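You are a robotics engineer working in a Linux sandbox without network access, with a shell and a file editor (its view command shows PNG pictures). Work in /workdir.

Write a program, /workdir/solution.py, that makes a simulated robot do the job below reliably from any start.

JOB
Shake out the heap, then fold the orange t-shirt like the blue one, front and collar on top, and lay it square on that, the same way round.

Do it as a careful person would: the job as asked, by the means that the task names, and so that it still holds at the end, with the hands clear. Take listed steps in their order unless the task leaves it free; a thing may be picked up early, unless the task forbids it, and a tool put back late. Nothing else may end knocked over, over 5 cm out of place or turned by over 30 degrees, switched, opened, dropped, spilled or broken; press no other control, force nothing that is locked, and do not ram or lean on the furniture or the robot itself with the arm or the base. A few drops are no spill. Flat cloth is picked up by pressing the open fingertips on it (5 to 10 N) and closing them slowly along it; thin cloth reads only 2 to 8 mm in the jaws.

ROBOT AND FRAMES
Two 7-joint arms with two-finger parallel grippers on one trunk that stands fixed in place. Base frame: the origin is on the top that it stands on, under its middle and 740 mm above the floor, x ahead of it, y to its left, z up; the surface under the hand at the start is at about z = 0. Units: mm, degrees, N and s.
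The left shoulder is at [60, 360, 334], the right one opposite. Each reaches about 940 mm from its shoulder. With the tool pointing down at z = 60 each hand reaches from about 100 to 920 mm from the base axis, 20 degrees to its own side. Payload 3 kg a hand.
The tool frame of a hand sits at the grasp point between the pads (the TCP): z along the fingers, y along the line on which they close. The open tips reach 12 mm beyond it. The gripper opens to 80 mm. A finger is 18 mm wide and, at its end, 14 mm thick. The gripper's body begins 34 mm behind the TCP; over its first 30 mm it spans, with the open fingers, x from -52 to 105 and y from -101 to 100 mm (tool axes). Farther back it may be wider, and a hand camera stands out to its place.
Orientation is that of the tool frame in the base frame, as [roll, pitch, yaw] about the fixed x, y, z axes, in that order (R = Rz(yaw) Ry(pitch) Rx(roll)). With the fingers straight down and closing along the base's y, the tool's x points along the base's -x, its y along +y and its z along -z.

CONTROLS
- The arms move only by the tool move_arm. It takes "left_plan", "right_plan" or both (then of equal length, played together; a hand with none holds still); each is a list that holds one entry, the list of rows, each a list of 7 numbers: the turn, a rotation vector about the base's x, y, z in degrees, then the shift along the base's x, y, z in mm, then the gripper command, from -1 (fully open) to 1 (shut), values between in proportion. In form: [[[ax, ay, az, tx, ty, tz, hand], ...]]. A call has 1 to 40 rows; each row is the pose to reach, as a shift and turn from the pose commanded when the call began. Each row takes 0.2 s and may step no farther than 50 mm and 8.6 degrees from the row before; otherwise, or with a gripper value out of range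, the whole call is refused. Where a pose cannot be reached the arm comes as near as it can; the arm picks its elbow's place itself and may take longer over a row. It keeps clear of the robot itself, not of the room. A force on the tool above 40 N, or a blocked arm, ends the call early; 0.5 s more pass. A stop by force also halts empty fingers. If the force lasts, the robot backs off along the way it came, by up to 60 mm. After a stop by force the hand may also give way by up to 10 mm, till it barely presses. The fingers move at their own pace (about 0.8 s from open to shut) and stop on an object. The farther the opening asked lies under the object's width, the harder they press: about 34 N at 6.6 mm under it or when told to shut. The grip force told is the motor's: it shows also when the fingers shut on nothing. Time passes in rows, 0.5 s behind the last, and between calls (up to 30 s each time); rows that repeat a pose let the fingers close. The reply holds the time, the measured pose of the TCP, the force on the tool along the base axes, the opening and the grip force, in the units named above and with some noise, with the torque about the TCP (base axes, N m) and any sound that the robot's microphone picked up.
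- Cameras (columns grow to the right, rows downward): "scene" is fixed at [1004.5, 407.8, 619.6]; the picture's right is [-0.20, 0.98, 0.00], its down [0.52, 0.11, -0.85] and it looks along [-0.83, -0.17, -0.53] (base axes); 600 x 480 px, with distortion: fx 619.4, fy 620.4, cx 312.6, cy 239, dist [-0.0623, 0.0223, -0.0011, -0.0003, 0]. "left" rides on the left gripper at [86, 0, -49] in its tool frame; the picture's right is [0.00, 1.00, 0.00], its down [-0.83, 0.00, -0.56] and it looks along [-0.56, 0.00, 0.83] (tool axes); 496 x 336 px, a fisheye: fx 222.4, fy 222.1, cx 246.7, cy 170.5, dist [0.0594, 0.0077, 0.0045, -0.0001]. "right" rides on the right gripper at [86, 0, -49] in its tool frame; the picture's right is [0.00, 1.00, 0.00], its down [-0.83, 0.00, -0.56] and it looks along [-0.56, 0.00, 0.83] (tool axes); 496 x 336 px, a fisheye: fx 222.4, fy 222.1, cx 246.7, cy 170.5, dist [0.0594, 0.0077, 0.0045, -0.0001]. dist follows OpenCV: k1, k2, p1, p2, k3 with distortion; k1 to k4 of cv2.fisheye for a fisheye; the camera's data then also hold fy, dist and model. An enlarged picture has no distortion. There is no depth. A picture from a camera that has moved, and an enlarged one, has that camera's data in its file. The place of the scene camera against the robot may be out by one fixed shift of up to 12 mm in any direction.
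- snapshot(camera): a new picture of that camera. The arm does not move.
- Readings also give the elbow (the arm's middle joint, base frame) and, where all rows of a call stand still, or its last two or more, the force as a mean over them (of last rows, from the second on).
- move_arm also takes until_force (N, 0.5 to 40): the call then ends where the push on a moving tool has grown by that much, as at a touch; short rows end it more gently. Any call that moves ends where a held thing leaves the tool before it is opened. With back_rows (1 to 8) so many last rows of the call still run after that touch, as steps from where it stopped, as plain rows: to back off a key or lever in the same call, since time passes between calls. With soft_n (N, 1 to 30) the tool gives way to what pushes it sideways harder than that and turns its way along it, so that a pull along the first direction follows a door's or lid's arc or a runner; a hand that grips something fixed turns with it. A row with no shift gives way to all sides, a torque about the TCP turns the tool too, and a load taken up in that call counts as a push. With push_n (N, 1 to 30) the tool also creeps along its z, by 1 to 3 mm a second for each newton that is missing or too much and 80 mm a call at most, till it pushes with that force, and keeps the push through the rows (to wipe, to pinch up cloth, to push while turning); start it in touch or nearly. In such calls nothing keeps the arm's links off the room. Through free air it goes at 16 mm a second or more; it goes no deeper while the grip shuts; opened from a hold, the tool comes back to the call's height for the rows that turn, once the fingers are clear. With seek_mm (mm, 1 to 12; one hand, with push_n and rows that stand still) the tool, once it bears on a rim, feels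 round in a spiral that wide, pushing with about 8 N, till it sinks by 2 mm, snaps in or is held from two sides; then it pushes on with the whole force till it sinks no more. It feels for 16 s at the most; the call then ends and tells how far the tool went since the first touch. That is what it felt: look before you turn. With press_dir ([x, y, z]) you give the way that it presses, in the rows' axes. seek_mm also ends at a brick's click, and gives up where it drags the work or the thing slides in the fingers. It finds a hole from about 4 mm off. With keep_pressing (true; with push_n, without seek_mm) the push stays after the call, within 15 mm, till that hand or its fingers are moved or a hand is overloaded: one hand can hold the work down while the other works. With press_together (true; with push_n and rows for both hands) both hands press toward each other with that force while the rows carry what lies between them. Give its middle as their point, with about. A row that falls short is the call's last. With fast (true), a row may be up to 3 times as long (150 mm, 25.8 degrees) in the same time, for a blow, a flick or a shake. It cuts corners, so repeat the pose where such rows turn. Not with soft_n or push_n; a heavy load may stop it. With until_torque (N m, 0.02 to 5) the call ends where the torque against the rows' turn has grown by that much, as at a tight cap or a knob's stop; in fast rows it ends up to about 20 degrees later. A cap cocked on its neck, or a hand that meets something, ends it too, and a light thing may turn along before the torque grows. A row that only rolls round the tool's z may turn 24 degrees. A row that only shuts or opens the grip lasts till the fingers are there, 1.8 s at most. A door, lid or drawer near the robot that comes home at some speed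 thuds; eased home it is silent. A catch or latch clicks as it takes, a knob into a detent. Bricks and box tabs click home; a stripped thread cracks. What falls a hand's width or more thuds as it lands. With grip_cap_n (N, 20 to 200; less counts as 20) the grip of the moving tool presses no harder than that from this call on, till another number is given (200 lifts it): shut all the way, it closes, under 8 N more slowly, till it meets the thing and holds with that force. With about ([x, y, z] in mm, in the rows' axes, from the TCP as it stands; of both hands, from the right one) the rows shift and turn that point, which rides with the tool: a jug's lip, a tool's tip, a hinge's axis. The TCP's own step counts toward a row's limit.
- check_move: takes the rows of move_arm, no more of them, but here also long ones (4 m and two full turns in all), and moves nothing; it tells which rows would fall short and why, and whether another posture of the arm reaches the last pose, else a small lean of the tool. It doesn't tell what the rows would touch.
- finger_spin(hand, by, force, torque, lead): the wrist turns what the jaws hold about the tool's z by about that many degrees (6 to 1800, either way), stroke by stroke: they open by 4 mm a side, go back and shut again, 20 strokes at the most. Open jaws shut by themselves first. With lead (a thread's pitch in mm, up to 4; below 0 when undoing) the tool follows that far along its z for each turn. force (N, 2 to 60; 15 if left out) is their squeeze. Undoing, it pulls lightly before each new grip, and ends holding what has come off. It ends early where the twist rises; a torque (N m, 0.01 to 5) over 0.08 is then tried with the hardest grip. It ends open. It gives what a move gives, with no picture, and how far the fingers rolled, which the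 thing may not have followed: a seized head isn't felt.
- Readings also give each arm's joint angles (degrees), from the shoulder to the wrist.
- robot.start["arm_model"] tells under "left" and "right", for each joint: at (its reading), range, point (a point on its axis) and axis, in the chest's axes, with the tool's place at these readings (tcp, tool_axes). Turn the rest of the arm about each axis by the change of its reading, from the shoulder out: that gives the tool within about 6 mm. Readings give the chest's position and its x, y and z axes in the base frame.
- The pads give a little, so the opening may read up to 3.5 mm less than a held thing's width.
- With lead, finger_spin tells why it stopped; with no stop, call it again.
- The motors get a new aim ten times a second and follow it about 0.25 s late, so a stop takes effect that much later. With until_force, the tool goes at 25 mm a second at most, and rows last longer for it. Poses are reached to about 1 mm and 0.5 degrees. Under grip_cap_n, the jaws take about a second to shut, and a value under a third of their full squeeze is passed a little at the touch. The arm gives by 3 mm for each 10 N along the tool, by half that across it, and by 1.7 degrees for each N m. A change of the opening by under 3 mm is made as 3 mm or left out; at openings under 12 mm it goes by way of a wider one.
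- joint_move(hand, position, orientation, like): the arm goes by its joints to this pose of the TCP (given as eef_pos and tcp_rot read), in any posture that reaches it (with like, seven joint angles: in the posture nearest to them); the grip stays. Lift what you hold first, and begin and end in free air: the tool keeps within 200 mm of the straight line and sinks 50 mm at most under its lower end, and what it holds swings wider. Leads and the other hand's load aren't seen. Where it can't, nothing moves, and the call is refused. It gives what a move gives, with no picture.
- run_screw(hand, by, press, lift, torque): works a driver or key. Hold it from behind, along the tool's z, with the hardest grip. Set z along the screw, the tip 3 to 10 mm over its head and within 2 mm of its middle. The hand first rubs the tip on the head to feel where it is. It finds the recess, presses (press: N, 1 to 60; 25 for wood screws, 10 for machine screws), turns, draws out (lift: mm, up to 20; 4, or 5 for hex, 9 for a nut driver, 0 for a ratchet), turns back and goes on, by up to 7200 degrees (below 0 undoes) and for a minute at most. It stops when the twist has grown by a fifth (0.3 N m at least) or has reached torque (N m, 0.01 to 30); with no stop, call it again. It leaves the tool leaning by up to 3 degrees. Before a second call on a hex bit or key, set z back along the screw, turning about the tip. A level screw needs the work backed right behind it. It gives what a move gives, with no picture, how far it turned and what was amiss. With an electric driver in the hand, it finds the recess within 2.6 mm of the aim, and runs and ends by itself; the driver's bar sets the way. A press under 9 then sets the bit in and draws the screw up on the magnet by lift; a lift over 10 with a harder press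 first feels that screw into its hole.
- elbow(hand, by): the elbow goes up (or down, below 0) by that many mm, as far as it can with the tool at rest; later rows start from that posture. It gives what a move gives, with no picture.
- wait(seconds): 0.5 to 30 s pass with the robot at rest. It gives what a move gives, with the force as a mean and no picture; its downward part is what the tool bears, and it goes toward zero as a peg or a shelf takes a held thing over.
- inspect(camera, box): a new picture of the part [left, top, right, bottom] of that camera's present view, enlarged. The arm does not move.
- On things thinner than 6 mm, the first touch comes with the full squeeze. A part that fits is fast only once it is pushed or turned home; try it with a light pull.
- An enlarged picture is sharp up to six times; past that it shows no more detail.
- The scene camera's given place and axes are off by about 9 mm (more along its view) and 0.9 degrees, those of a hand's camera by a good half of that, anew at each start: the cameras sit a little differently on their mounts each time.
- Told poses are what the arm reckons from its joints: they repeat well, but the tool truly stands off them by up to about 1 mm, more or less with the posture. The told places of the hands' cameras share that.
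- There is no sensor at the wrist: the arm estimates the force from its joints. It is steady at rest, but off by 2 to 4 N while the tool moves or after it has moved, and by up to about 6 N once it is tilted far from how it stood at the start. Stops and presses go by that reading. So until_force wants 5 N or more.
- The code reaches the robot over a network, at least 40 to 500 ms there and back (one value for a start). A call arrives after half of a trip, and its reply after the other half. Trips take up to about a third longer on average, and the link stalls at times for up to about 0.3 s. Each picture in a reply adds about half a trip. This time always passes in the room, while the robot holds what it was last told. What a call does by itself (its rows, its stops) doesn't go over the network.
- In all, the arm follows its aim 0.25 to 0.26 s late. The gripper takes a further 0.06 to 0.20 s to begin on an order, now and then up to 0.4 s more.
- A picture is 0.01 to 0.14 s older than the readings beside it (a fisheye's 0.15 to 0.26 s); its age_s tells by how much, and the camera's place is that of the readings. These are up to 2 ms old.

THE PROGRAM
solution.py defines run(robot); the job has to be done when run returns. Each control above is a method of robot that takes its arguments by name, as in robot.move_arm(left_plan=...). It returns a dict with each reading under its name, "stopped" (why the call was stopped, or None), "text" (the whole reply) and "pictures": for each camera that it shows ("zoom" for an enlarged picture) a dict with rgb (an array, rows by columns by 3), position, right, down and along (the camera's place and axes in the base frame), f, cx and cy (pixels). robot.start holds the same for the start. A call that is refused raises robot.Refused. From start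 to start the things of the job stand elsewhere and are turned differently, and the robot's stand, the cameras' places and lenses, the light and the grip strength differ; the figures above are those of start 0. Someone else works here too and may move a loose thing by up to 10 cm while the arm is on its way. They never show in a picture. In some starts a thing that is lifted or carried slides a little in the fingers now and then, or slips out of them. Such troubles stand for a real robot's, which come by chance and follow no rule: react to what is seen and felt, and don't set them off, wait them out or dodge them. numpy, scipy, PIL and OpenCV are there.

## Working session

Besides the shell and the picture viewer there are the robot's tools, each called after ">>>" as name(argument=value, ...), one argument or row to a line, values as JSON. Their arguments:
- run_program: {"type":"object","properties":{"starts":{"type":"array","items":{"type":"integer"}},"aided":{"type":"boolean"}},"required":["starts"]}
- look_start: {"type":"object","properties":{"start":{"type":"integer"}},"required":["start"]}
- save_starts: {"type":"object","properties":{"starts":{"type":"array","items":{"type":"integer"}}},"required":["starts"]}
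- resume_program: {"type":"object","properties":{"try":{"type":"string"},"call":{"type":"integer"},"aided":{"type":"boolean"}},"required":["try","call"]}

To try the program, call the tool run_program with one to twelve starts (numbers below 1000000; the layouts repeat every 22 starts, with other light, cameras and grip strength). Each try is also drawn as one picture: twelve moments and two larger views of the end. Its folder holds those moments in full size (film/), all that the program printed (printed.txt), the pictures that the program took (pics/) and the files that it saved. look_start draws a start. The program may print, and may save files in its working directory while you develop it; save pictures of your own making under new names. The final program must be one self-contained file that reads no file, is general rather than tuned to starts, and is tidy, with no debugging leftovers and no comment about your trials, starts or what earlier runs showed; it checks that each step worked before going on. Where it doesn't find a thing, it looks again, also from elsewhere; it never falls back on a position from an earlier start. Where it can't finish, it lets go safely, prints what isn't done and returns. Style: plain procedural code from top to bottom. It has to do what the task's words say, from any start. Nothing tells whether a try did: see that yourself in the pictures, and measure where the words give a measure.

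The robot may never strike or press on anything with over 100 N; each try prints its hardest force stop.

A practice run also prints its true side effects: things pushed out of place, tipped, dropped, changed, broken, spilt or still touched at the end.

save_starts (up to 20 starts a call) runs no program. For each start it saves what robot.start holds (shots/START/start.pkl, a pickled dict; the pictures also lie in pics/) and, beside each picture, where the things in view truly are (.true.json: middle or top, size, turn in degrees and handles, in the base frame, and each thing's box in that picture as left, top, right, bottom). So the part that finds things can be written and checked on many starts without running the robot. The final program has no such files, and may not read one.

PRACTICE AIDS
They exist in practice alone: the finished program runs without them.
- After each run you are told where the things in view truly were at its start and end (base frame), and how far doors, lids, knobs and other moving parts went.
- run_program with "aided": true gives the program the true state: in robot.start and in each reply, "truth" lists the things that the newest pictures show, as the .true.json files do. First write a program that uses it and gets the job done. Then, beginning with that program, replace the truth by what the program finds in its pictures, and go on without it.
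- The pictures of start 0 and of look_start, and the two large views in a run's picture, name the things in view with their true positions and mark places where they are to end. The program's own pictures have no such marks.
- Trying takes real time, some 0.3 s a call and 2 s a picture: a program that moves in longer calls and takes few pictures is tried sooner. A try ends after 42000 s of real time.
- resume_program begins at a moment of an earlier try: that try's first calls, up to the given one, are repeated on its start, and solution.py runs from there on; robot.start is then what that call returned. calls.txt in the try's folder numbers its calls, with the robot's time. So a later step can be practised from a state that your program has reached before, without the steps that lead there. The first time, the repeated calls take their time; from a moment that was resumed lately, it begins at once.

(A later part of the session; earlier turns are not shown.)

```bash
cd /workdir && cat dev/parts/6_*.py dev/hooks.py dev/flib.py dev/f2.py build.sh sheet.py brief.sh
```

```text
# ---------------------------------------------------------------- folding

def edge_along(shirt, frame, start, direction):
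    """How far the cloth reaches from a point of the frame in this direction."""
    steps = np.arange(0, 260.0)
    on_cloth = value_at(shirt["mask"], place(frame, start + direction * steps))
    return steps[on_cloth.argmin()]


def fold_sleeve(shirt, frame, side):
    """Pinches the sleeve's edge and turns it over onto the back."""
    inward = -1j * side * frame[1]
    edge = edge_along(shirt, frame, -102, 1j * side)
    start = place(frame, -102 + 1j * side * (edge - 26))
    slack = np.hypot(edge - FOLD_LINE, height(start) - height(place(frame, -102 + 1j * side * FOLD_LINE))) - 26
    goal = place(frame, -106 + 1j * side * (FOLD_LINE + 34 - slack))
    sweep = np.linspace(0, np.pi, 7)[1:]
    p = start + (goal - start) * (1 - np.cos(sweep)) / 2
    z = np.interp(sweep, [0, np.pi], [height(start) + 18, height(goal) + 30]) + 60 * np.sin(sweep)
    choices = []
    for h in HANDS:
        for angle in pair_angle(inward * np.array([1j, -1j])):
            grips, way = holding([h], start, 0, angle, 0), holding([h], p, z, angle, 0)
            spare = min(pinch_room(grips, inward, 28), room(way).min(), 30)
            choices.append((spare - abs(angle - 90) / 50 - abs(start - SHOULDER[h]) / 100, grips, way))
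    spare, grips, way = max(choices, key=lambda c: c[0])
    if spare < -8:
        raise RuntimeError("a sleeve is out of reach")
    pinch(grips, inward, 28)
    go(way)
    check_hold(grips)
    let_go(grips, inward, 30, 8, 15)


def fold_sleeves(shirt, frame):
    """Folds both sleeves in and checks the result; gives the new view and frame."""
    points, normals = even_outline(mirrored(SHIRT))
    collar = (points.real > -40) & (abs(points.imag) < FOLD_LINE - 8)
    for attempt in range(3):
        widths = np.array([[edge_along(shirt, frame, t, 1j * side) for t in (-65, -100, -135)] for side in (1, -1)])
        spread = widths.min(1) > 135
        if not spread.any() or attempt == 2:
            break
        for side in np.array([1, -1])[spread]:
            fold_sleeve(shirt, frame, side)
        shirt = look(shirt["middle"])
        if shirt is None:
            raise RuntimeError("the shirt is out of sight")
        frame = refine(shirt["edge"], (points[collar], normals[collar]), frame)
    if abs(widths.mean(1) - FOLD_LINE).max() > 24 or widths.max() > FOLD_LINE + 36:
        raise RuntimeError("the sleeves do not lie folded")
    return shirt, frame


def s_way(frame, base):
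    """The hands' way that lays the hanging shirt in this frame: hem first, then the chest back over it."""
    along = np.array([52, 52, -46, -114, -142, -112, -42, 18, 53])
    z = np.array([410, 370, 300, 215, 170, 185, 165, 110, 40])
    origin, direction = np.asarray(frame[0])[..., None], np.asarray(frame[1])[..., None]
    return holding(HANDS, origin + direction * along, z + base, pair_angle(direction / 1j), 144)


def free_spot():
    """A frame on the bare table where the folded shirt can be laid and be fetched by one hand."""
    spot, direction, _ = candidates()
    carrier = min(HANDS, key=lambda h: abs(scene["pile"][0] - SHOULDER[h]))
    frame = (spot, direction)
    cost = overhang(frame, 1.3 * mirrored(FOLDED)) + 3 * over(190 - off_pile(spot)) + 2 * awkward(carrier, place(frame, -60))
    cost += sum(pair_cost(place(frame, t - 72j), place(frame, t + 72j)) for t in (-140, 110))
    cost += 0.1 * abs(spot - scene["pile"][0]) + 20 * abs(direction - scene["pile"][1])
    k = cheapest(cost, lambda k: room(s_way((spot[k], direction[k]), 0)).min(-1))
    if k is None:
        raise RuntimeError("no room to fold the shirt")
    return spot[k], direction[k]


def fold_in_half(shirt, frame):
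    """Lifts the shirt by its shoulders and lays it folded on the pile, or beside it if both hands cannot get there."""
    def in_reach():
        return room(s_way(scene["pile"], scene["pile_top"])).min() > 2

    spot = None if in_reach() else free_spot()
    edge = -60 + np.mean([edge_along(shirt, frame, -60 + s, 1) for s in (72j, -72j)])
    first, first_angle = place(frame, edge - 26), pair_angle(1j * frame[1])
    pinch(holding(HANDS, first, 0, first_angle, 144), -frame[1], 28)
    way = s_way(spot, 0) if spot else s_way(scene["pile"], scene["pile_top"])
    hang, angle = (flat(way["left"][0]) + flat(way["right"][0])) / 2, way["right"][0, 3]
    back = first - frame[1] * np.array([17, 70, 110]) * np.clip((first.real - 250) / 110, 0.3, 1)
    go(holding(HANDS, np.r_[back, (back[-1] + hang) / 2, hang], height(first) + np.array([100, 220, 330, 430, 440]),
               first_angle + (angle - first_angle) * np.array([0, 0, 0.1, 0.55, 1]), 144))
    check_hold(HANDS)
    follow_pile([corrected(p) for p in snap(HANDS)])
    target = spot or scene["pile"]
    scene["shirt"] = target[0]
    go(s_way(target, 0 if spot else scene["pile_top"]))
    check_hold(HANDS)
    let_go(HANDS, target[1], 24, 48)


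def folded_frame(shirt):
    """The frame of the shirt if it lies neatly folded, front up, else None."""
    if not face_up(shirt) or not 0.7 < area(shirt["mask"]) / 30000 < 1.4:
        return None
    points = shirt["edge"][0]
    turn = heading(cv2.minAreaRect(np.c_[points.real, points.imag].astype("f4"))[2]) * 1j ** np.arange(4)
    direction = turn[np.argmax(((shirt["middle"] - shirt["print"].mean()) / turn).real)]
    q = points / direction
    low, high = (np.percentile(q.real, k) + 1j * np.percentile(q.imag, k) for k in (2, 98))
    frame, size = ((low + high) / 2 * direction, direction), high - low
    filled = area(shirt["mask"]) / (size.real * size.imag)
    print_at = local(frame, shirt["print"].mean())
    neat = abs(size.real - 194) < 25 and abs(size.imag - 172) < 25 and filled > 0.85 and abs(print_at.imag) < 22
    return frame if neat else None


def off_target(frame):
    """How far the folded shirt's corners are from where they belong."""
    corners = np.array([95 + 84j, 95 - 84j, -95 + 84j, -95 - 84j])
    miss = local(scene["pile"], place(frame, corners)) - corners
    return max(abs(miss.real).max(), abs(miss.imag).max())


def carry(shirt, frame):
    """Takes the folded shirt by the middle of its fold and lays it on the pile, collar end first."""
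    start = place(frame, 42 - edge_along(shirt, frame, 0, -1))
    goal, direction = scene["pile"]
    p = np.r_[start + frame[1] * np.array([16, 76, 76]), goal + direction * np.array([95, 85, 10, -55])]
    z = np.r_[height(start) + np.array([90, 200, 240]), scene["pile_top"] + np.array([225, 164, 99, 27])]
    choices = []
    for h in HANDS:
        for first in pair_angle(frame[1] * np.array([1j, -1j])):
            for full_turn in (-360, 0, 360):
                turn = np.angle(direction / frame[1], deg=True) + full_turn
                grips = holding([h], start, 0, first, 0)
                way = holding([h], p, z, first + turn * np.array([0, 0, 0, 1, 1, 1, 1]), 0)
                spare = min(pinch_room(grips, frame[1], 44), room(way).min(), 30)
                choices.append((spare - abs(turn) / 50, grips, way))
    spare, grips, way = max(choices, key=lambda c: c[0])
    if spare < -5:
        raise RuntimeError("the pile is out of reach")
    pinch(grips, frame[1], 44, 9)
    go(way)
    check_hold(grips)
    scene["shirt"] = goal
    let_go(grips, -direction, 44)


# ---------------------------------------------------------------- the job

def advance():
    """Looks at the shirt and does the next step. True once it lies folded on the pile."""
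    shirt = look(scene["shirt"]) if scene.get("shirt") is not None else None
    if shirt is None:
        scene["shirt"] = survey(now["dice"].uniform(-12, 12) if "camera_error" in scene else 0)
        return False
    scene["shirt"] = shirt["middle"]
    frame = folded_frame(shirt) if scene.get("step") == "folded" else None
    if frame:
        if off_target(frame) < 20:
            return True
        carry(shirt, frame)
        return False
    frame, points, match = recognise(shirt)
    if scene.get("step") == "hem" and ready_to_fold(shirt, frame, points, match):
        scene["step"] = "sleeves in"
        fold_in_half(*fold_sleeves(shirt, frame))
        scene["step"] = "folded"
    else:
        scene["step"] = spread_further(shirt, frame, points, match)
    return False


def run(robot):
    scene.clear()
    now.clear()
    scene["hitches"] = 0
    now.update(robot=robot, dice=np.random.default_rng(0))
    note(robot.start)
    done = False
    for _ in range(ROUNDS):
        try:
            done = advance()
            scene["hitches"] = 0
        except (RuntimeError, robot.Refused) as hitch:
            print("step broken off:", hitch)
            scene["hitches"] += 1
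            put_down()
        if done:
            break
    if done:
        print("The orange t-shirt lies folded on the blue one.")
    else:
        print("Not done: the orange t-shirt does not lie neatly folded on the blue one.")


# ======== dev hooks
import os, time, pickle, traceback
_T0 = time.time(); _N = [0]
_DEV = "start" in os.getcwd() or os.environ.get("MOCKDIR")
LIMIT = float(os.environ.get("LIMIT", 330))
def say(*a):
    with open("log.txt", "a") as f: f.write(" ".join(map(str, a)) + "\n")
print = say
def _c(p): return f"({p.real:.0f},{p.imag:.0f})"
def _f(fr): return _c(fr[0]) + f"@{np.angle(fr[1], deg=True):.0f}"
def _t(): return f"t={now['reply']['time']:.0f}"
def _wrap(name, after=None, before=None):
    f = globals()[name]
    def g(*a, **k):
        if before: before(*a, **k)
        r = f(*a, **k)
        if after: after(r, *a, **k)
        return r
    globals()[name] = g
_V = {}
def _save():
    if "im" in _V: cv2.imwrite(_V["name"], _V["im"][::-1, ::-1, ::-1])
def _px(p): q = (np.asarray(p) - _V["o"]) / 1.5; return np.stack([q.imag, q.real], -1).round().astype("i4")
def _poly(p, c): cv2.polylines(_V["im"], [_px(p)], True, c, 1)
def _after_follow(r, pics): _V["pic"] = pics[0]; say("   pile", _f(scene["pile"])) if len(pics) > 1 or abs(_V.get("pile", 0) - scene["pile"][0]) > 5 else 0; _V["pile"] = scene["pile"][0]
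_wrap("follow_pile", _after_follow)
def _after_look(sh, p):
    _N[0] += 1
    c = sh["middle"] if sh else p
    _V["o"] = c - 300 - 300j; g = _V["o"] + 1.5 * (np.arange(400)[:, None] + 1j * np.arange(400))
    _V["im"] = np.clip(np.exp(np.nan_to_num(from_above(_V["pic"], height(g) + 4, g))) * 1.4, 0, 255).astype("u1")
    _V["name"] = f"v_{_N[0]:02d}.png"
    pickle.dump({"pic": _V["pic"], "scene": dict(scene), "truth": _V.get("truth")}, open(f"s_{_N[0]:02d}.pkl", "wb"))
    if sh:
        for q in _px(sh["edge"][0]): cv2.circle(_V["im"], tuple(map(int, q)), 0, (0, 255, 0))
    for q in _px(even_outline(place(scene["pile"], mirrored(FOLDED)))[0][::2]): cv2.circle(_V["im"], tuple(map(int, q)), 0, (255, 255, 255))
    for t in _V.get("truth") or []:
        if "own_corners" in t:
            for k, q in enumerate(_px(flat(np.array(t["own_corners"] + [t["neck"]])))): cv2.putText(_V["im"], "o", (int(q[0]) - 4, int(q[1]) + 3), 0, 0.45, [(255, 0, 255), (255, 0, 255), (0, 0, 0), (0, 0, 0), (255, 255, 255)][k], 1)
    _save()
    say(f"L{_N[0]} {_t()} real={time.time()-_T0:.0f} call={_V.get('calls')} step={scene.get('step')}", sh and f"mid {_c(sh['middle'])} area {area(sh['mask'])/1000:.0f} print {len(sh['print'])*CELL**2:.0f} whole {sh['whole']}")
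_wrap("look", _after_look)
def _after_rec(r, sh):
    fr, P, m = r
    _poly(place(fr, mirrored(SHIRT)), (80, 160, 255)); _save()
    say(f"   fit {_f(fr)} all {m.mean():.2f} hem {m[P.real<-300].mean():.2f} top {m[P.real>-190].mean():.2f} shoulders {m[(P.real>-56)&(abs(P.imag)<135)].mean():.2f}")
_wrap("recognise", _after_rec)
def _before_pinch(grips, inward, opening, force=7):
    if "im" in _V:
        for h, g in grips.items(): cv2.line(_V["im"], *[tuple(map(int, q)) for q in _px([flat(g), flat(g) - inward * opening])], (255, 255, 0) if h == "left" else (0, 255, 255), 2)
        _save()
def _hands(hs): return " ".join(f"{h[0]}{now[h][:5].round().astype(int).tolist()} op {now['reply'][h+'_opening']}" for h in hs)
_wrap("pinch", lambda r, grips, *a, **k: say("   pinch", _t(), _hands(grips)), _before_pinch)
_wrap("let_go", None, lambda hs, *a, **k: say("   release", _t(), _hands(hs)))
_wrap("put_down", None, lambda: say("   put_down", _t(), _hands(HANDS), [l for l in now["reply"].get("text", "").split("\n") if ":" not in l[:24]]))
_wrap("survey", lambda r, *a: say("survey", _t(), r, "pile" in scene and (_f(scene["pile"]), round(scene["pile_top"]), scene["table"][1].round().tolist(), scene["camera_error"].round(1).tolist())))
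_wrap("fold_sleeves", lambda r, *a: say("   widths", [[int(edge_along(*r, t, 1j * s)) for t in (-65, -100, -135)] for s in (1, -1)], _f(r[1])))
def _after_folded(r, sh):
    q = local(r or scene["pile"], sh["edge"][0])
    say("   folded", r and (_f((local(scene["pile"], r[0]), r[1] / scene["pile"][1])), round(off_target(r))), "size", round(np.ptp(q.real)), round(np.ptp(q.imag)))
    if _DEV and not os.environ.get("MOCKDIR"):
        now["robot"].inspect(camera=_V["pic"]["hand"], box=[168, 50, 328, 210])
_wrap("folded_frame", _after_folded)
def _before_adv():
    if now["reply"]["time"] - now["robot"].start["time"] > LIMIT: raise SystemError("dev time limit")
_wrap("advance", None, _before_adv)
def _after_note(r, reply):
    for h in HANDS:
        if h + "_elbow" in reply and not os.environ.get("MOCKDIR"):
            e = np.linalg.norm(arm_balls(h, now[h])[0][len(HAND_BALLS)] - reply[h + "_elbow"])
            if e > _V.get("e", 90): _V["e"] = e + 30; say("   elbow off", h, round(e), now[h].round().tolist(), reply[h + "_joint angles"])
_wrap("note", _after_note)
_run = run
class _Spy:
    def __init__(s, r): s.r = r; s.start = r.start; s.Refused = r.Refused; _V["calls"] = 0
    def __getattr__(s, name):
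        def f(**k):
            out = getattr(s.r, name)(**k); _V["calls"] += 1
            if name == "snapshot": _V["truth"] = out.get("truth")
            return out
        return f
def run(robot):
    try: _run(_Spy(robot))
    except Exception: say(traceback.format_exc()[-900:])
    say("end", _t(), f"real={time.time()-_T0:.0f}")
def like(h, p):
    w = wrist(h, p); r = length(w)[0]; az = np.angle(flat(p) - SHOULDER[h], deg=True)
    up = np.degrees(np.arcsin(w[2] / r) + np.arccos((UPPER_ARM**2 + r**2 - FOREARM**2) / (2 * UPPER_ARM * r)))
    bend = 206.7 - np.degrees(np.arccos((UPPER_ARM**2 + FOREARM**2 - r**2) / (2 * UPPER_ARM * FOREARM)))
    return [-SIDE[h] * az, 75.4 - up, 0, bend, 0, 104.6 + up - bend, -SIDE[h] * (az - p[3])]
def st(tag, h):
    r = now["reply"]; e = np.linalg.norm(arm_balls(h, now[h])[0][len(HAND_BALLS)] - r[h + "_elbow"])
    say(f"{tag} t={r['time']:.1f} {h[0]} {now[h][:5].round(1).tolist()} F={r[h+'_wrist_force']} op={r[h+'_opening']} e={e:.0f}", r["stopped"] or "")
def jm(h, p):
    p = leaned(h, p); t = now["reply"]["time"]; L = like(h, p)
    try:
        note(now["robot"].joint_move(hand=h, position=p[:3].tolist(), orientation=Rotation.from_matrix(tool_axes(p).T).as_euler("xyz", degrees=True).tolist(), like=[float(v) for v in L]))
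        st(f"jm {now['reply']['time']-t:.1f}s like {np.round(L).astype(int).tolist()} got {np.round(now['reply'][h+'_joint angles']).astype(int).tolist()}", h)
    except now["robot"].Refused as e: say("REFUSED", h, p.round().tolist(), e); return False
    return True
def like(h, p):
    w = wrist(h, p); r = length(w)[0]; az = np.angle(flat(p) - SHOULDER[h], deg=True)
    up = np.degrees(np.arcsin(w[2] / r) + np.arccos((UPPER_ARM**2 + r**2 - FOREARM**2) / (2 * UPPER_ARM * r)))
    bend = 206.7 - np.degrees(np.arccos((UPPER_ARM**2 + FOREARM**2 - r**2) / (2 * UPPER_ARM * FOREARM)))
    return [-SIDE[h] * az, 75.4 - up, 0, bend, 0, 104.6 + up - bend, -SIDE[h] * (az - p[3])]
def st(tag, h):
    r = now["reply"]; e = np.linalg.norm(arm_balls(h, now[h])[0][len(HAND_BALLS)] - r[h + "_elbow"])
    say(f"{tag} t={r['time']:.1f} {h[0]} {now[h][:5].round(1).tolist()} F={r[h+'_wrist_force']} op={r[h+'_opening']} e={e:.0f}", r["stopped"] or "")
def jm(h, p):
    p = leaned(h, p); t = now["reply"]["time"]; L = like(h, p)
    try:
        note(now["robot"].joint_move(hand=h, position=p[:3].tolist(), orientation=Rotation.from_matrix(tool_axes(p).T).as_euler("xyz", degrees=True).tolist(), like=[float(v) for v in L]))
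        st(f"jm {now['reply']['time']-t:.1f}s like {np.round(L).astype(int).tolist()} got {np.round(now['reply'][h+'_joint angles']).astype(int).tolist()}", h)
    except now["robot"].Refused as e: say("REFUSED", h, p.round().tolist(), e); return False
    return True

import re
def run(robot):
    now.update(robot=robot); note(robot.start)
    try:
        for h in HANDS: jm(h, PARK[h])
        h = "right"; res = {}
        for rep, (p, yaw) in enumerate(((230 - 110j, 75), (300 - 180j, 90), (240 - 40j, 50))):
            jm(h, pose(p, 130, yaw, 0, 40))
            for mode in ("push", "pos"):
                for name, gaps in (("fast", [28, 16, 0, 0]), ("slow", [36, 32, 28, 24, 20, 16, 12, 8, 4, 0, 0]), ("cap", [0] * 7)):
                    out = ""
                    try:
                        go({h: pose(p, np.array([30, 20, 15]), yaw, 0, 40)})
                        out = "touch "
                        if mode == "push": go({h: pose(flat(now[h]), *now[h][2:5], np.array([40] * 8))}, push_n=7, press_dir=[0, 0, -1])
                        else: go({h: pose(p, np.array([13.5, 12, 10.5, 10.5, 10.5]), yaw, 0, 40)})
                        out = f"F{now['reply'][h+'_wrist_force'][2]} z{now[h][2]} "
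                        kw = dict(push_n=7, press_dir=[0, 0, -1]) if mode == "push" else {}
                        go({h: pose(flat(now[h]), *now[h][2:5], np.array(gaps))}, grip_cap_n=60 if name == "cap" else 200, **kw)
                        out += f"ok F{now['reply'][h+'_wrist_force'][2]}"
                    except RuntimeError as e:
                        out += "STOP " + " ".join(re.findall(r"row \d+|\d+ N", str(e)))
                        if "T" not in res: res["T"] = 1; open("text.txt", "w").write(now["reply"]["text"])
                    res.setdefault(mode + name, []).append(out)
                    go({h: pose(p, 30, yaw, 0, now[h][5])}, grip_cap_n=200)
            go({h: pose(p, 130, yaw, 0, 40)}, 100)
        for k, v in res.items(): say("R", k, v)
    except Exception: say(traceback.format_exc()[-900:])
#!/bin/bash
cd /workdir; cat dev/parts/[1-6]_*.py > dev/core.py; cat dev/core.py dev/hooks.py "$@" > solution.py; python3 -m py_compile solution.py && wc -l dev/core.py
# python3 sheet.py <try> [start ...] : one row per start of the v_ pictures
from lib0 import *
import glob,sys
t=sys.argv[1]; ds=sorted(glob.glob(f'runs/{t}_*'),key=lambda d:int(d.split('start')[1])%22)
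if len(sys.argv)>2: ds=[d for d in ds if d.split('start')[1] in sys.argv[2:]]
rows=[[np.array(Image.open(f).convert('RGB')) for f in sorted(glob.glob(d+'/v_*.png'))] for d in ds]
S=400 if len(ds)==1 else 250 if len(ds)<5 else 160; n=4 if len(ds)==1 else 7 if len(ds)<5 else 12
ims=[]
for d,r in zip(ds,rows):
    r=[cv2.putText(cv2.resize(i,(S,S),interpolation=cv2.INTER_AREA),(d.split('start')[1]+' ' if k==0 else '')+f'L{k+1}',(3,14),0,.45,(255,255,0),1) for k,i in enumerate(r)]
    ims+=r+[np.zeros((S,S,3),'u1')]*(-len(r)%n)
grid(ims,n)
#!/bin/bash
cd /workdir; date
for d in runs/$1_*; do s=${d##*start}; echo "== $s (L$((s%22))): $(grep -o 'step=[a-z]*' $d/log.txt | cut -c6- | tr '\n' ' ') $(grep ^end $d/log.txt)"; grep -E 'broken|Error|Not done|lies folded|letting|  folded|widths' $d/log.txt | cut -c1-150 | uniq -c | sed 's/^ *1 //' | head -${2:-8}; done
```

View /workdir/start0/pics/000_scene.png

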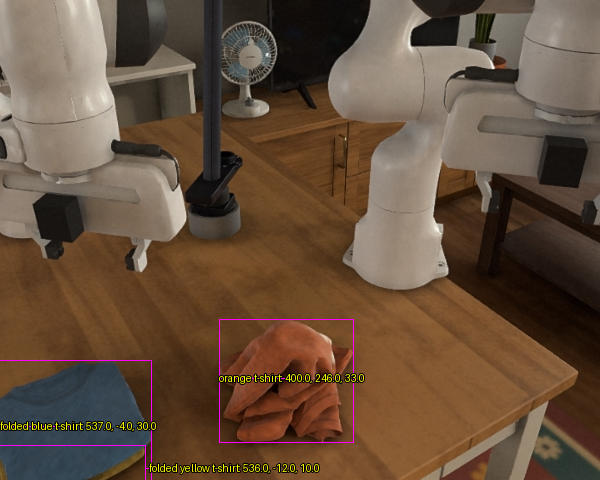

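```bash
cd /workdir && python3 sheet.py 019 24 && ls runs/019_start24 | head -60 && cat dev/mock2.py dev/kin.py && cat shots/0/pics/*scene*.true.json | head -c 3000
```

```text
calls.txt
film
film.png
log.txt
pics
printed.txt
s_01.pkl
s_02.pkl
s_03.pkl
s_04.pkl
s_05.pkl
s_06.pkl
s_07.pkl
s_08.pkl
s_09.pkl
s_10.pkl
s_11.pkl
s_12.pkl
s_13.pkl
s_14.pkl
s_15.pkl
solution.py
v_01.png
v_02.png
v_03.png
v_04.png
v_05.png
v_06.png
v_07.png
v_08.png
v_09.png
v_10.png
v_11.png
v_12.png
v_13.png
v_14.png
v_15.png
import sys,os,pickle,json,numpy as np,cv2,shutil
from scipy.spatial.transform import Rotation as Rot
sys.path.insert(0,'/workdir/dev'); sys.path.insert(0,'/workdir'); import kin, cal
L=int(sys.argv[1]); FACE=int(sys.argv[2]) if len(sys.argv)>2 else 0
d=f'/tmp/mock/{L}_{FACE}'; shutil.rmtree(d,ignore_errors=True); os.makedirs(d); os.chdir(d); os.environ['MOCKDIR']=d; os.environ['LIMIT']='450'
G={}; exec(compile(open('/workdir/solution.py').read(),'solution.py','exec'),G)
SC=pickle.load(open('/workdir/dev/scenes.pkl','rb'))[L]
place,mirrored,flat,unit=G['place'],G['mirrored'],G['flat'],G['unit']
class Refused(Exception): pass
C={'poly':SC['heap']+np.exp(1j*np.arange(14)*np.pi/7)*np.tile([105,80],7),'daisy':None}
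def dense(p): return np.concatenate([np.linspace(a,b,12) for a,b in zip(p,np.roll(p,-1))])
class M:
    Refused=Refused
    def __init__(s,i):
        s.start=pickle.load(open(f'/workdir/shots/{i}/start.pkl','rb'))
        s.r=dict(s.start); s.r['pictures']={}; s.q={h:s.start[h+'_joint angles'] for h in ('left','right')}; s.n=0; s.sv=cal.survey(i); s.worst=[999,999]
    def move_arm(s,left_plan=None,right_plan=None,fast=False,**kw):
        n=None; Q={}; s.n+=1; bad=''
        assert not(fast and 'push_n' in kw)
        for h,p in (('left',left_plan),('right',right_plan)):
            if p is None: continue
            json.dumps([p,fast,kw])
            a=np.array(p[0]); assert 1<=len(a)<=40 and a.shape[1]==7 and n in (None,len(a)); n=len(a)
            assert np.abs(a[:,6]).max()<=1,a[:,6]
            b=np.vstack([np.zeros(7),a]); k=3 if fast else 1
            assert np.linalg.norm(np.diff(b[:,3:6],axis=0),axis=1).max()<=50*k,'step'
            R=Rot.from_rotvec(b[:,:3],degrees=True)
            assert np.degrees((R[1:]*R[:-1].inv()).magnitude()).max()<=8.6*k,'turn'
            Q[h]=[]; R0=Rot.from_euler('xyz',s.r[h+'_tcp_rot'],degrees=True)
            for i in range(n):
                s.q[h],e,ea,mg=kin.ik(h,np.array(s.r[h+'_eef_pos'])+a[i,3:6],(R[i+1]*R0).as_matrix(),s.q[h],9); Q[h].append(s.q[h])
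                if e>3 or ea>2: bad=f' REACH {h} row {i} {np.round(np.array(s.r[h+"_eef_pos"])+a[i,3:6])} e={e:.0f} {ea:.0f} q={np.round(s.q[h])}'
            s.r[h+'_eef_pos']=[round(float(v),1) for v in np.array(s.r[h+'_eef_pos'])+a[-1,3:6]]
            if 'push_n' in kw: s.r[h+'_eef_pos'][2]-=7
            s.r[h+'_tcp_rot']=list((R[-1]*Rot.from_euler('xyz',s.r[h+'_tcp_rot'],degrees=True)).as_euler('xyz',degrees=True))
            s.r[h+'_opening']=max(4,40*(1-a[-1,6]))
        g=gp=999
        for i in range(n):
            sp=[kin.spheres(h,Q[h][i] if h in Q else s.q[h]) for h in ('left','right')]
            for k,h in enumerate(('left','right')):
                if kin.gap(sp[k],kin.POLE)<gp: info=(h,i,np.round(Q[h][i] if h in Q else s.q[h]),sp[k][np.argmin([kin.gap(b[None],kin.POLE) for b in sp[k]])].round(),sp[k][11].round())
            g=min(g,kin.gap(*sp)); gp=min(gp,kin.gap(sp[0],kin.POLE),kin.gap(sp[1],kin.POLE))
        if bad or g<5 or gp<10: G['say'](f'!! call {s.n} gap {g:.0f} pole {gp:.0f}',bad,info)
        s.r['time']=round(s.r['time']+.2*n+.8,1); s.r['stopped']=None
        return dict(s.r)
    def wait(s,seconds): s.r['time']+=seconds+.3; return dict(s.r)
    def snapshot(s,camera):
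        s.r['time']+=.4
        for k,(h,p) in enumerate(s.sv):
            if h==camera: s.sv.pop(k); return {'pictures':{camera:p}}
        p=dict(s.start['pictures'][camera]); R=Rot.from_euler('xyz',s.r[camera+'_tcp_rot'],degrees=True)
        p['position']=list(np.array(s.r[camera+'_eef_pos'])+R.apply([86,0,-49]));p['right']=R.apply([0,1,0]);p['down']=R.apply([-.828,0,-.561]);p['along']=R.apply([-.561,0,.828])
        from lib0 import project
        q=G['corrected']({**p,'hand':camera})
        im=np.zeros_like(p['rgb']); im[:]=(130,90,55)
        def fill(poly,z,c):
            u,v,_=project(q,G['in_space'](poly,z)); cv2.fillPoly(im,[(np.c_[u,v]*16).astype('i4')],c,cv2.LINE_8,4)
        fill(dense(place(SC['pile'],mirrored(G['FOLDED']))),35,(55,75,95))
        P=dense(C['poly']); fill(P,G['height'](P)+4,(150,78,48))
        if C['daisy'] is not None: P=C['daisy']+43*np.exp(1j*np.arange(20)*np.pi/10); fill(P,G['height'](P)+4,(160,150,135))
        p['rgb']=im
        return {'pictures':{camera:p}}
lg=G['let_go']
def let_go(hands,toward,opening,stroke=0,climb=0):
    now,scene=G['now'],G['scene']; P=[flat(now[h]) for h in hands]; m=np.mean(P); caller=sys._getframe(1); name=caller.f_code.co_name; v=caller.f_locals
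    S=dense(mirrored(G['SHIRT'])); C['daisy']=None
    if name=='hang_and_lay':
        a=v['away'][v['k']]; laid=v['laid'][v['k']]
        if len(hands)==1: C['poly']=place((m,a),np.array([-15+12j,-15-12j,300-80j,min(laid,395)-50j,340+10j,350+70j]))
        elif v['drop']==350:
            u=caller.f_back.f_locals; ph=flat(now[u['h']]); d=unit(2*m-2*ph); org=ph-18*d-36*a+143*a+372*d; fr=(org,d)
            C['poly']=place(fr,S.real+1j*np.clip(S.imag,-176,176)); C['fr']=fr
            heldside=np.sign((-a/d).imag)   # +1: held corner is on the frame's left
            if (heldside>0)!=(u['k']==0): C['daisy']=place(fr,-145)
        elif v['drop']<330:
            fr=(m+a*(min(laid,270)-372),-a); C['poly']=place(fr,np.minimum(S.real,min(laid,270)-362)+1j*S.imag); C['chir']=FACE
            if FACE: C['daisy']=place(fr,-150)
        else:
            fr=(m+a*(laid-15),a); C['poly']=place(fr,np.maximum(S.real,-laid-15)+1j*np.clip(S.imag,-176,176)); C['fr']=fr
            good=v['cost'].__name__=='fold_cost'; natural=((P[0]-P[1])/a).imag>0
            if good!=natural: C['daisy']=place(fr,-145)
    elif name=='fold_sleeve':
        q=G['local'](C['fr'],C['poly']); lim=86+np.maximum(-q.real-150,0)*.25; s=v['side']; C['poly']=place(C['fr'],q.real+1j*s*np.minimum(q.imag*s,lim))
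    else:
        fr=v['target'] if name=='fold_in_half' else scene['pile']; C['poly']=place(fr,mirrored([88,97+48j,82+84j,-96+82j,-96])); C['daisy']=place(fr,-48)
    lg(hands,toward,opening,stroke,climb)
G['let_go']=let_go
G['run'](M(L)); print(open('log.txt').read())
import numpy as np, pickle
from scipy.spatial.transform import Rotation as Rot
AM=pickle.load(open('/workdir/shots/0/start.pkl','rb'))['arm_model']
def rodr(a,t):
    K=np.array([[0,-a[2],a[1]],[a[2],0,-a[0]],[-a[1],a[0],0]]); return np.eye(3)+np.sin(t)*K+(1-np.cos(t))*K@K
def fk(h,q):
    m=AM[h]; R=np.eye(3); p=np.array([0,0,334.]); P=[];A=[]
    for j in range(7):
        a=np.array(m['axis'][j]);a=a/np.linalg.norm(a); c=np.array(m['point'][j])
        P.append(R@c+p);A.append(R@a)
        r=rodr(a,np.radians(q[j]-m['at'][j])); p=p+R@(c-r@c); R=R@r
    return R@np.array(m['tcp'])+p, R@np.array(m['tool_axes']).T, np.array(P), np.array(A)
def ik(h,x,R,q,it=30):
    q=np.array(q,float); rg=np.array(AM[h]['range']); mid=rg.mean(1); half=(rg[:,1]-rg[:,0])/2
    for k in range(it):
        t,M,P,A=fk(h,q)
        e=np.r_[(x-t)/300,Rot.from_matrix(R@M.T).as_rotvec()]
        J=np.vstack([np.cross(A,t-P).T/300,A.T])
        s=(q-mid)/half
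        w=np.where(np.abs(s)>.995,.02,1)
        Jw=J*w; Ji=Jw.T@np.linalg.inv(Jw@Jw.T+1e-4*np.eye(6))
        g=-.15*s**5*3; g[6]=0; g[2]-=.05*s[2]
        g=g*(k<it-4)
        d=w*(Ji@e)+(np.eye(7)-np.linalg.pinv(J,1e-2)@J)@g
        d=d/max(1,np.abs(d).max()/.3)
        q=np.clip(q+np.degrees(d),rg[:,0],rg[:,1])
    t,M,P,A=fk(h,q)
    return q,np.linalg.norm(x-t),np.degrees(Rot.from_matrix(R@M.T).magnitude()),np.min(np.minimum(q-rg[:,0],rg[:,1]-q))
HB=np.array([[0,y,z,r] for y in (-70,-35,0,35,70) for z,r in((-68,36),)]+[[86,0,-52,27],[50,0,-70,20],[0,0,-120,50],[0,0,-165,52],[0,0,-207,58],[0,0,-245,52],[0,0,-15,12],[0,30,-15,20],[0,-30,-15,20]],float)
def spheres(h,q):
    t,M,P,A=fk(h,q)
    s=[np.c_[t+HB[:,:3]@M.T,HB[:,3]]]
    for a,b,r in((P[3],P[4],66),(P[1],P[2],68)):
        s.append(np.c_[a+(b-a)*np.linspace(0,1,7)[:,None],np.full(7,r)])
    s.append([[*P[0][:2],z,78] for z in (60,150,240)])
    return np.vstack(s)
def gap(a,b): return (np.linalg.norm(a[:,None,:3]-b[None,:,:3],axis=2)-a[:,None,3]-b[None,:,3]).min()
POLE=np.array([[0,0,z,55 if z<130 else 25] for z in range(30,900,30)],float)
{"time_s": 0.0, "things": [{"name": "orange t-shirt", "centre": [400.0, 246.0, 33.0], "corners": [[457.0, 334.0, 3.0], [311.0, 322.0, 10.0], [360.0, 144.0, 7.0], [495.0, 205.0, 14.0]], "top_z": 117.0, "own_corners": [[334.0, 166.0, 3.0], [413.0, 207.0, 1.0], [496.0, 218.0, 4.0], [322.0, 308.0, 1.0]], "lies_open": 0.23, "neck": [459.0, 328.0, 11.0], "box": [219, 319, 353, 442]}, {"name": "folded blue t-shirt", "centre": [537.0, -4.0, 30.0], "size": [180.0, 199.0, 20.0], "yaw": 136.0, "tilt": 0, "foot_top_z": [20.0, 41.0], "box": [-4, 360, 151, 493]}, {"name": "folded yellow t-shirt", "centre": [536.0, -12.0, 10.0], "size": [180.0, 199.0, 20.0], "yaw": 133.0, "tilt": 0, "foot_top_z":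 [-2.0, 22.0], "box": [-3, 445, 145, 492]}]}
```

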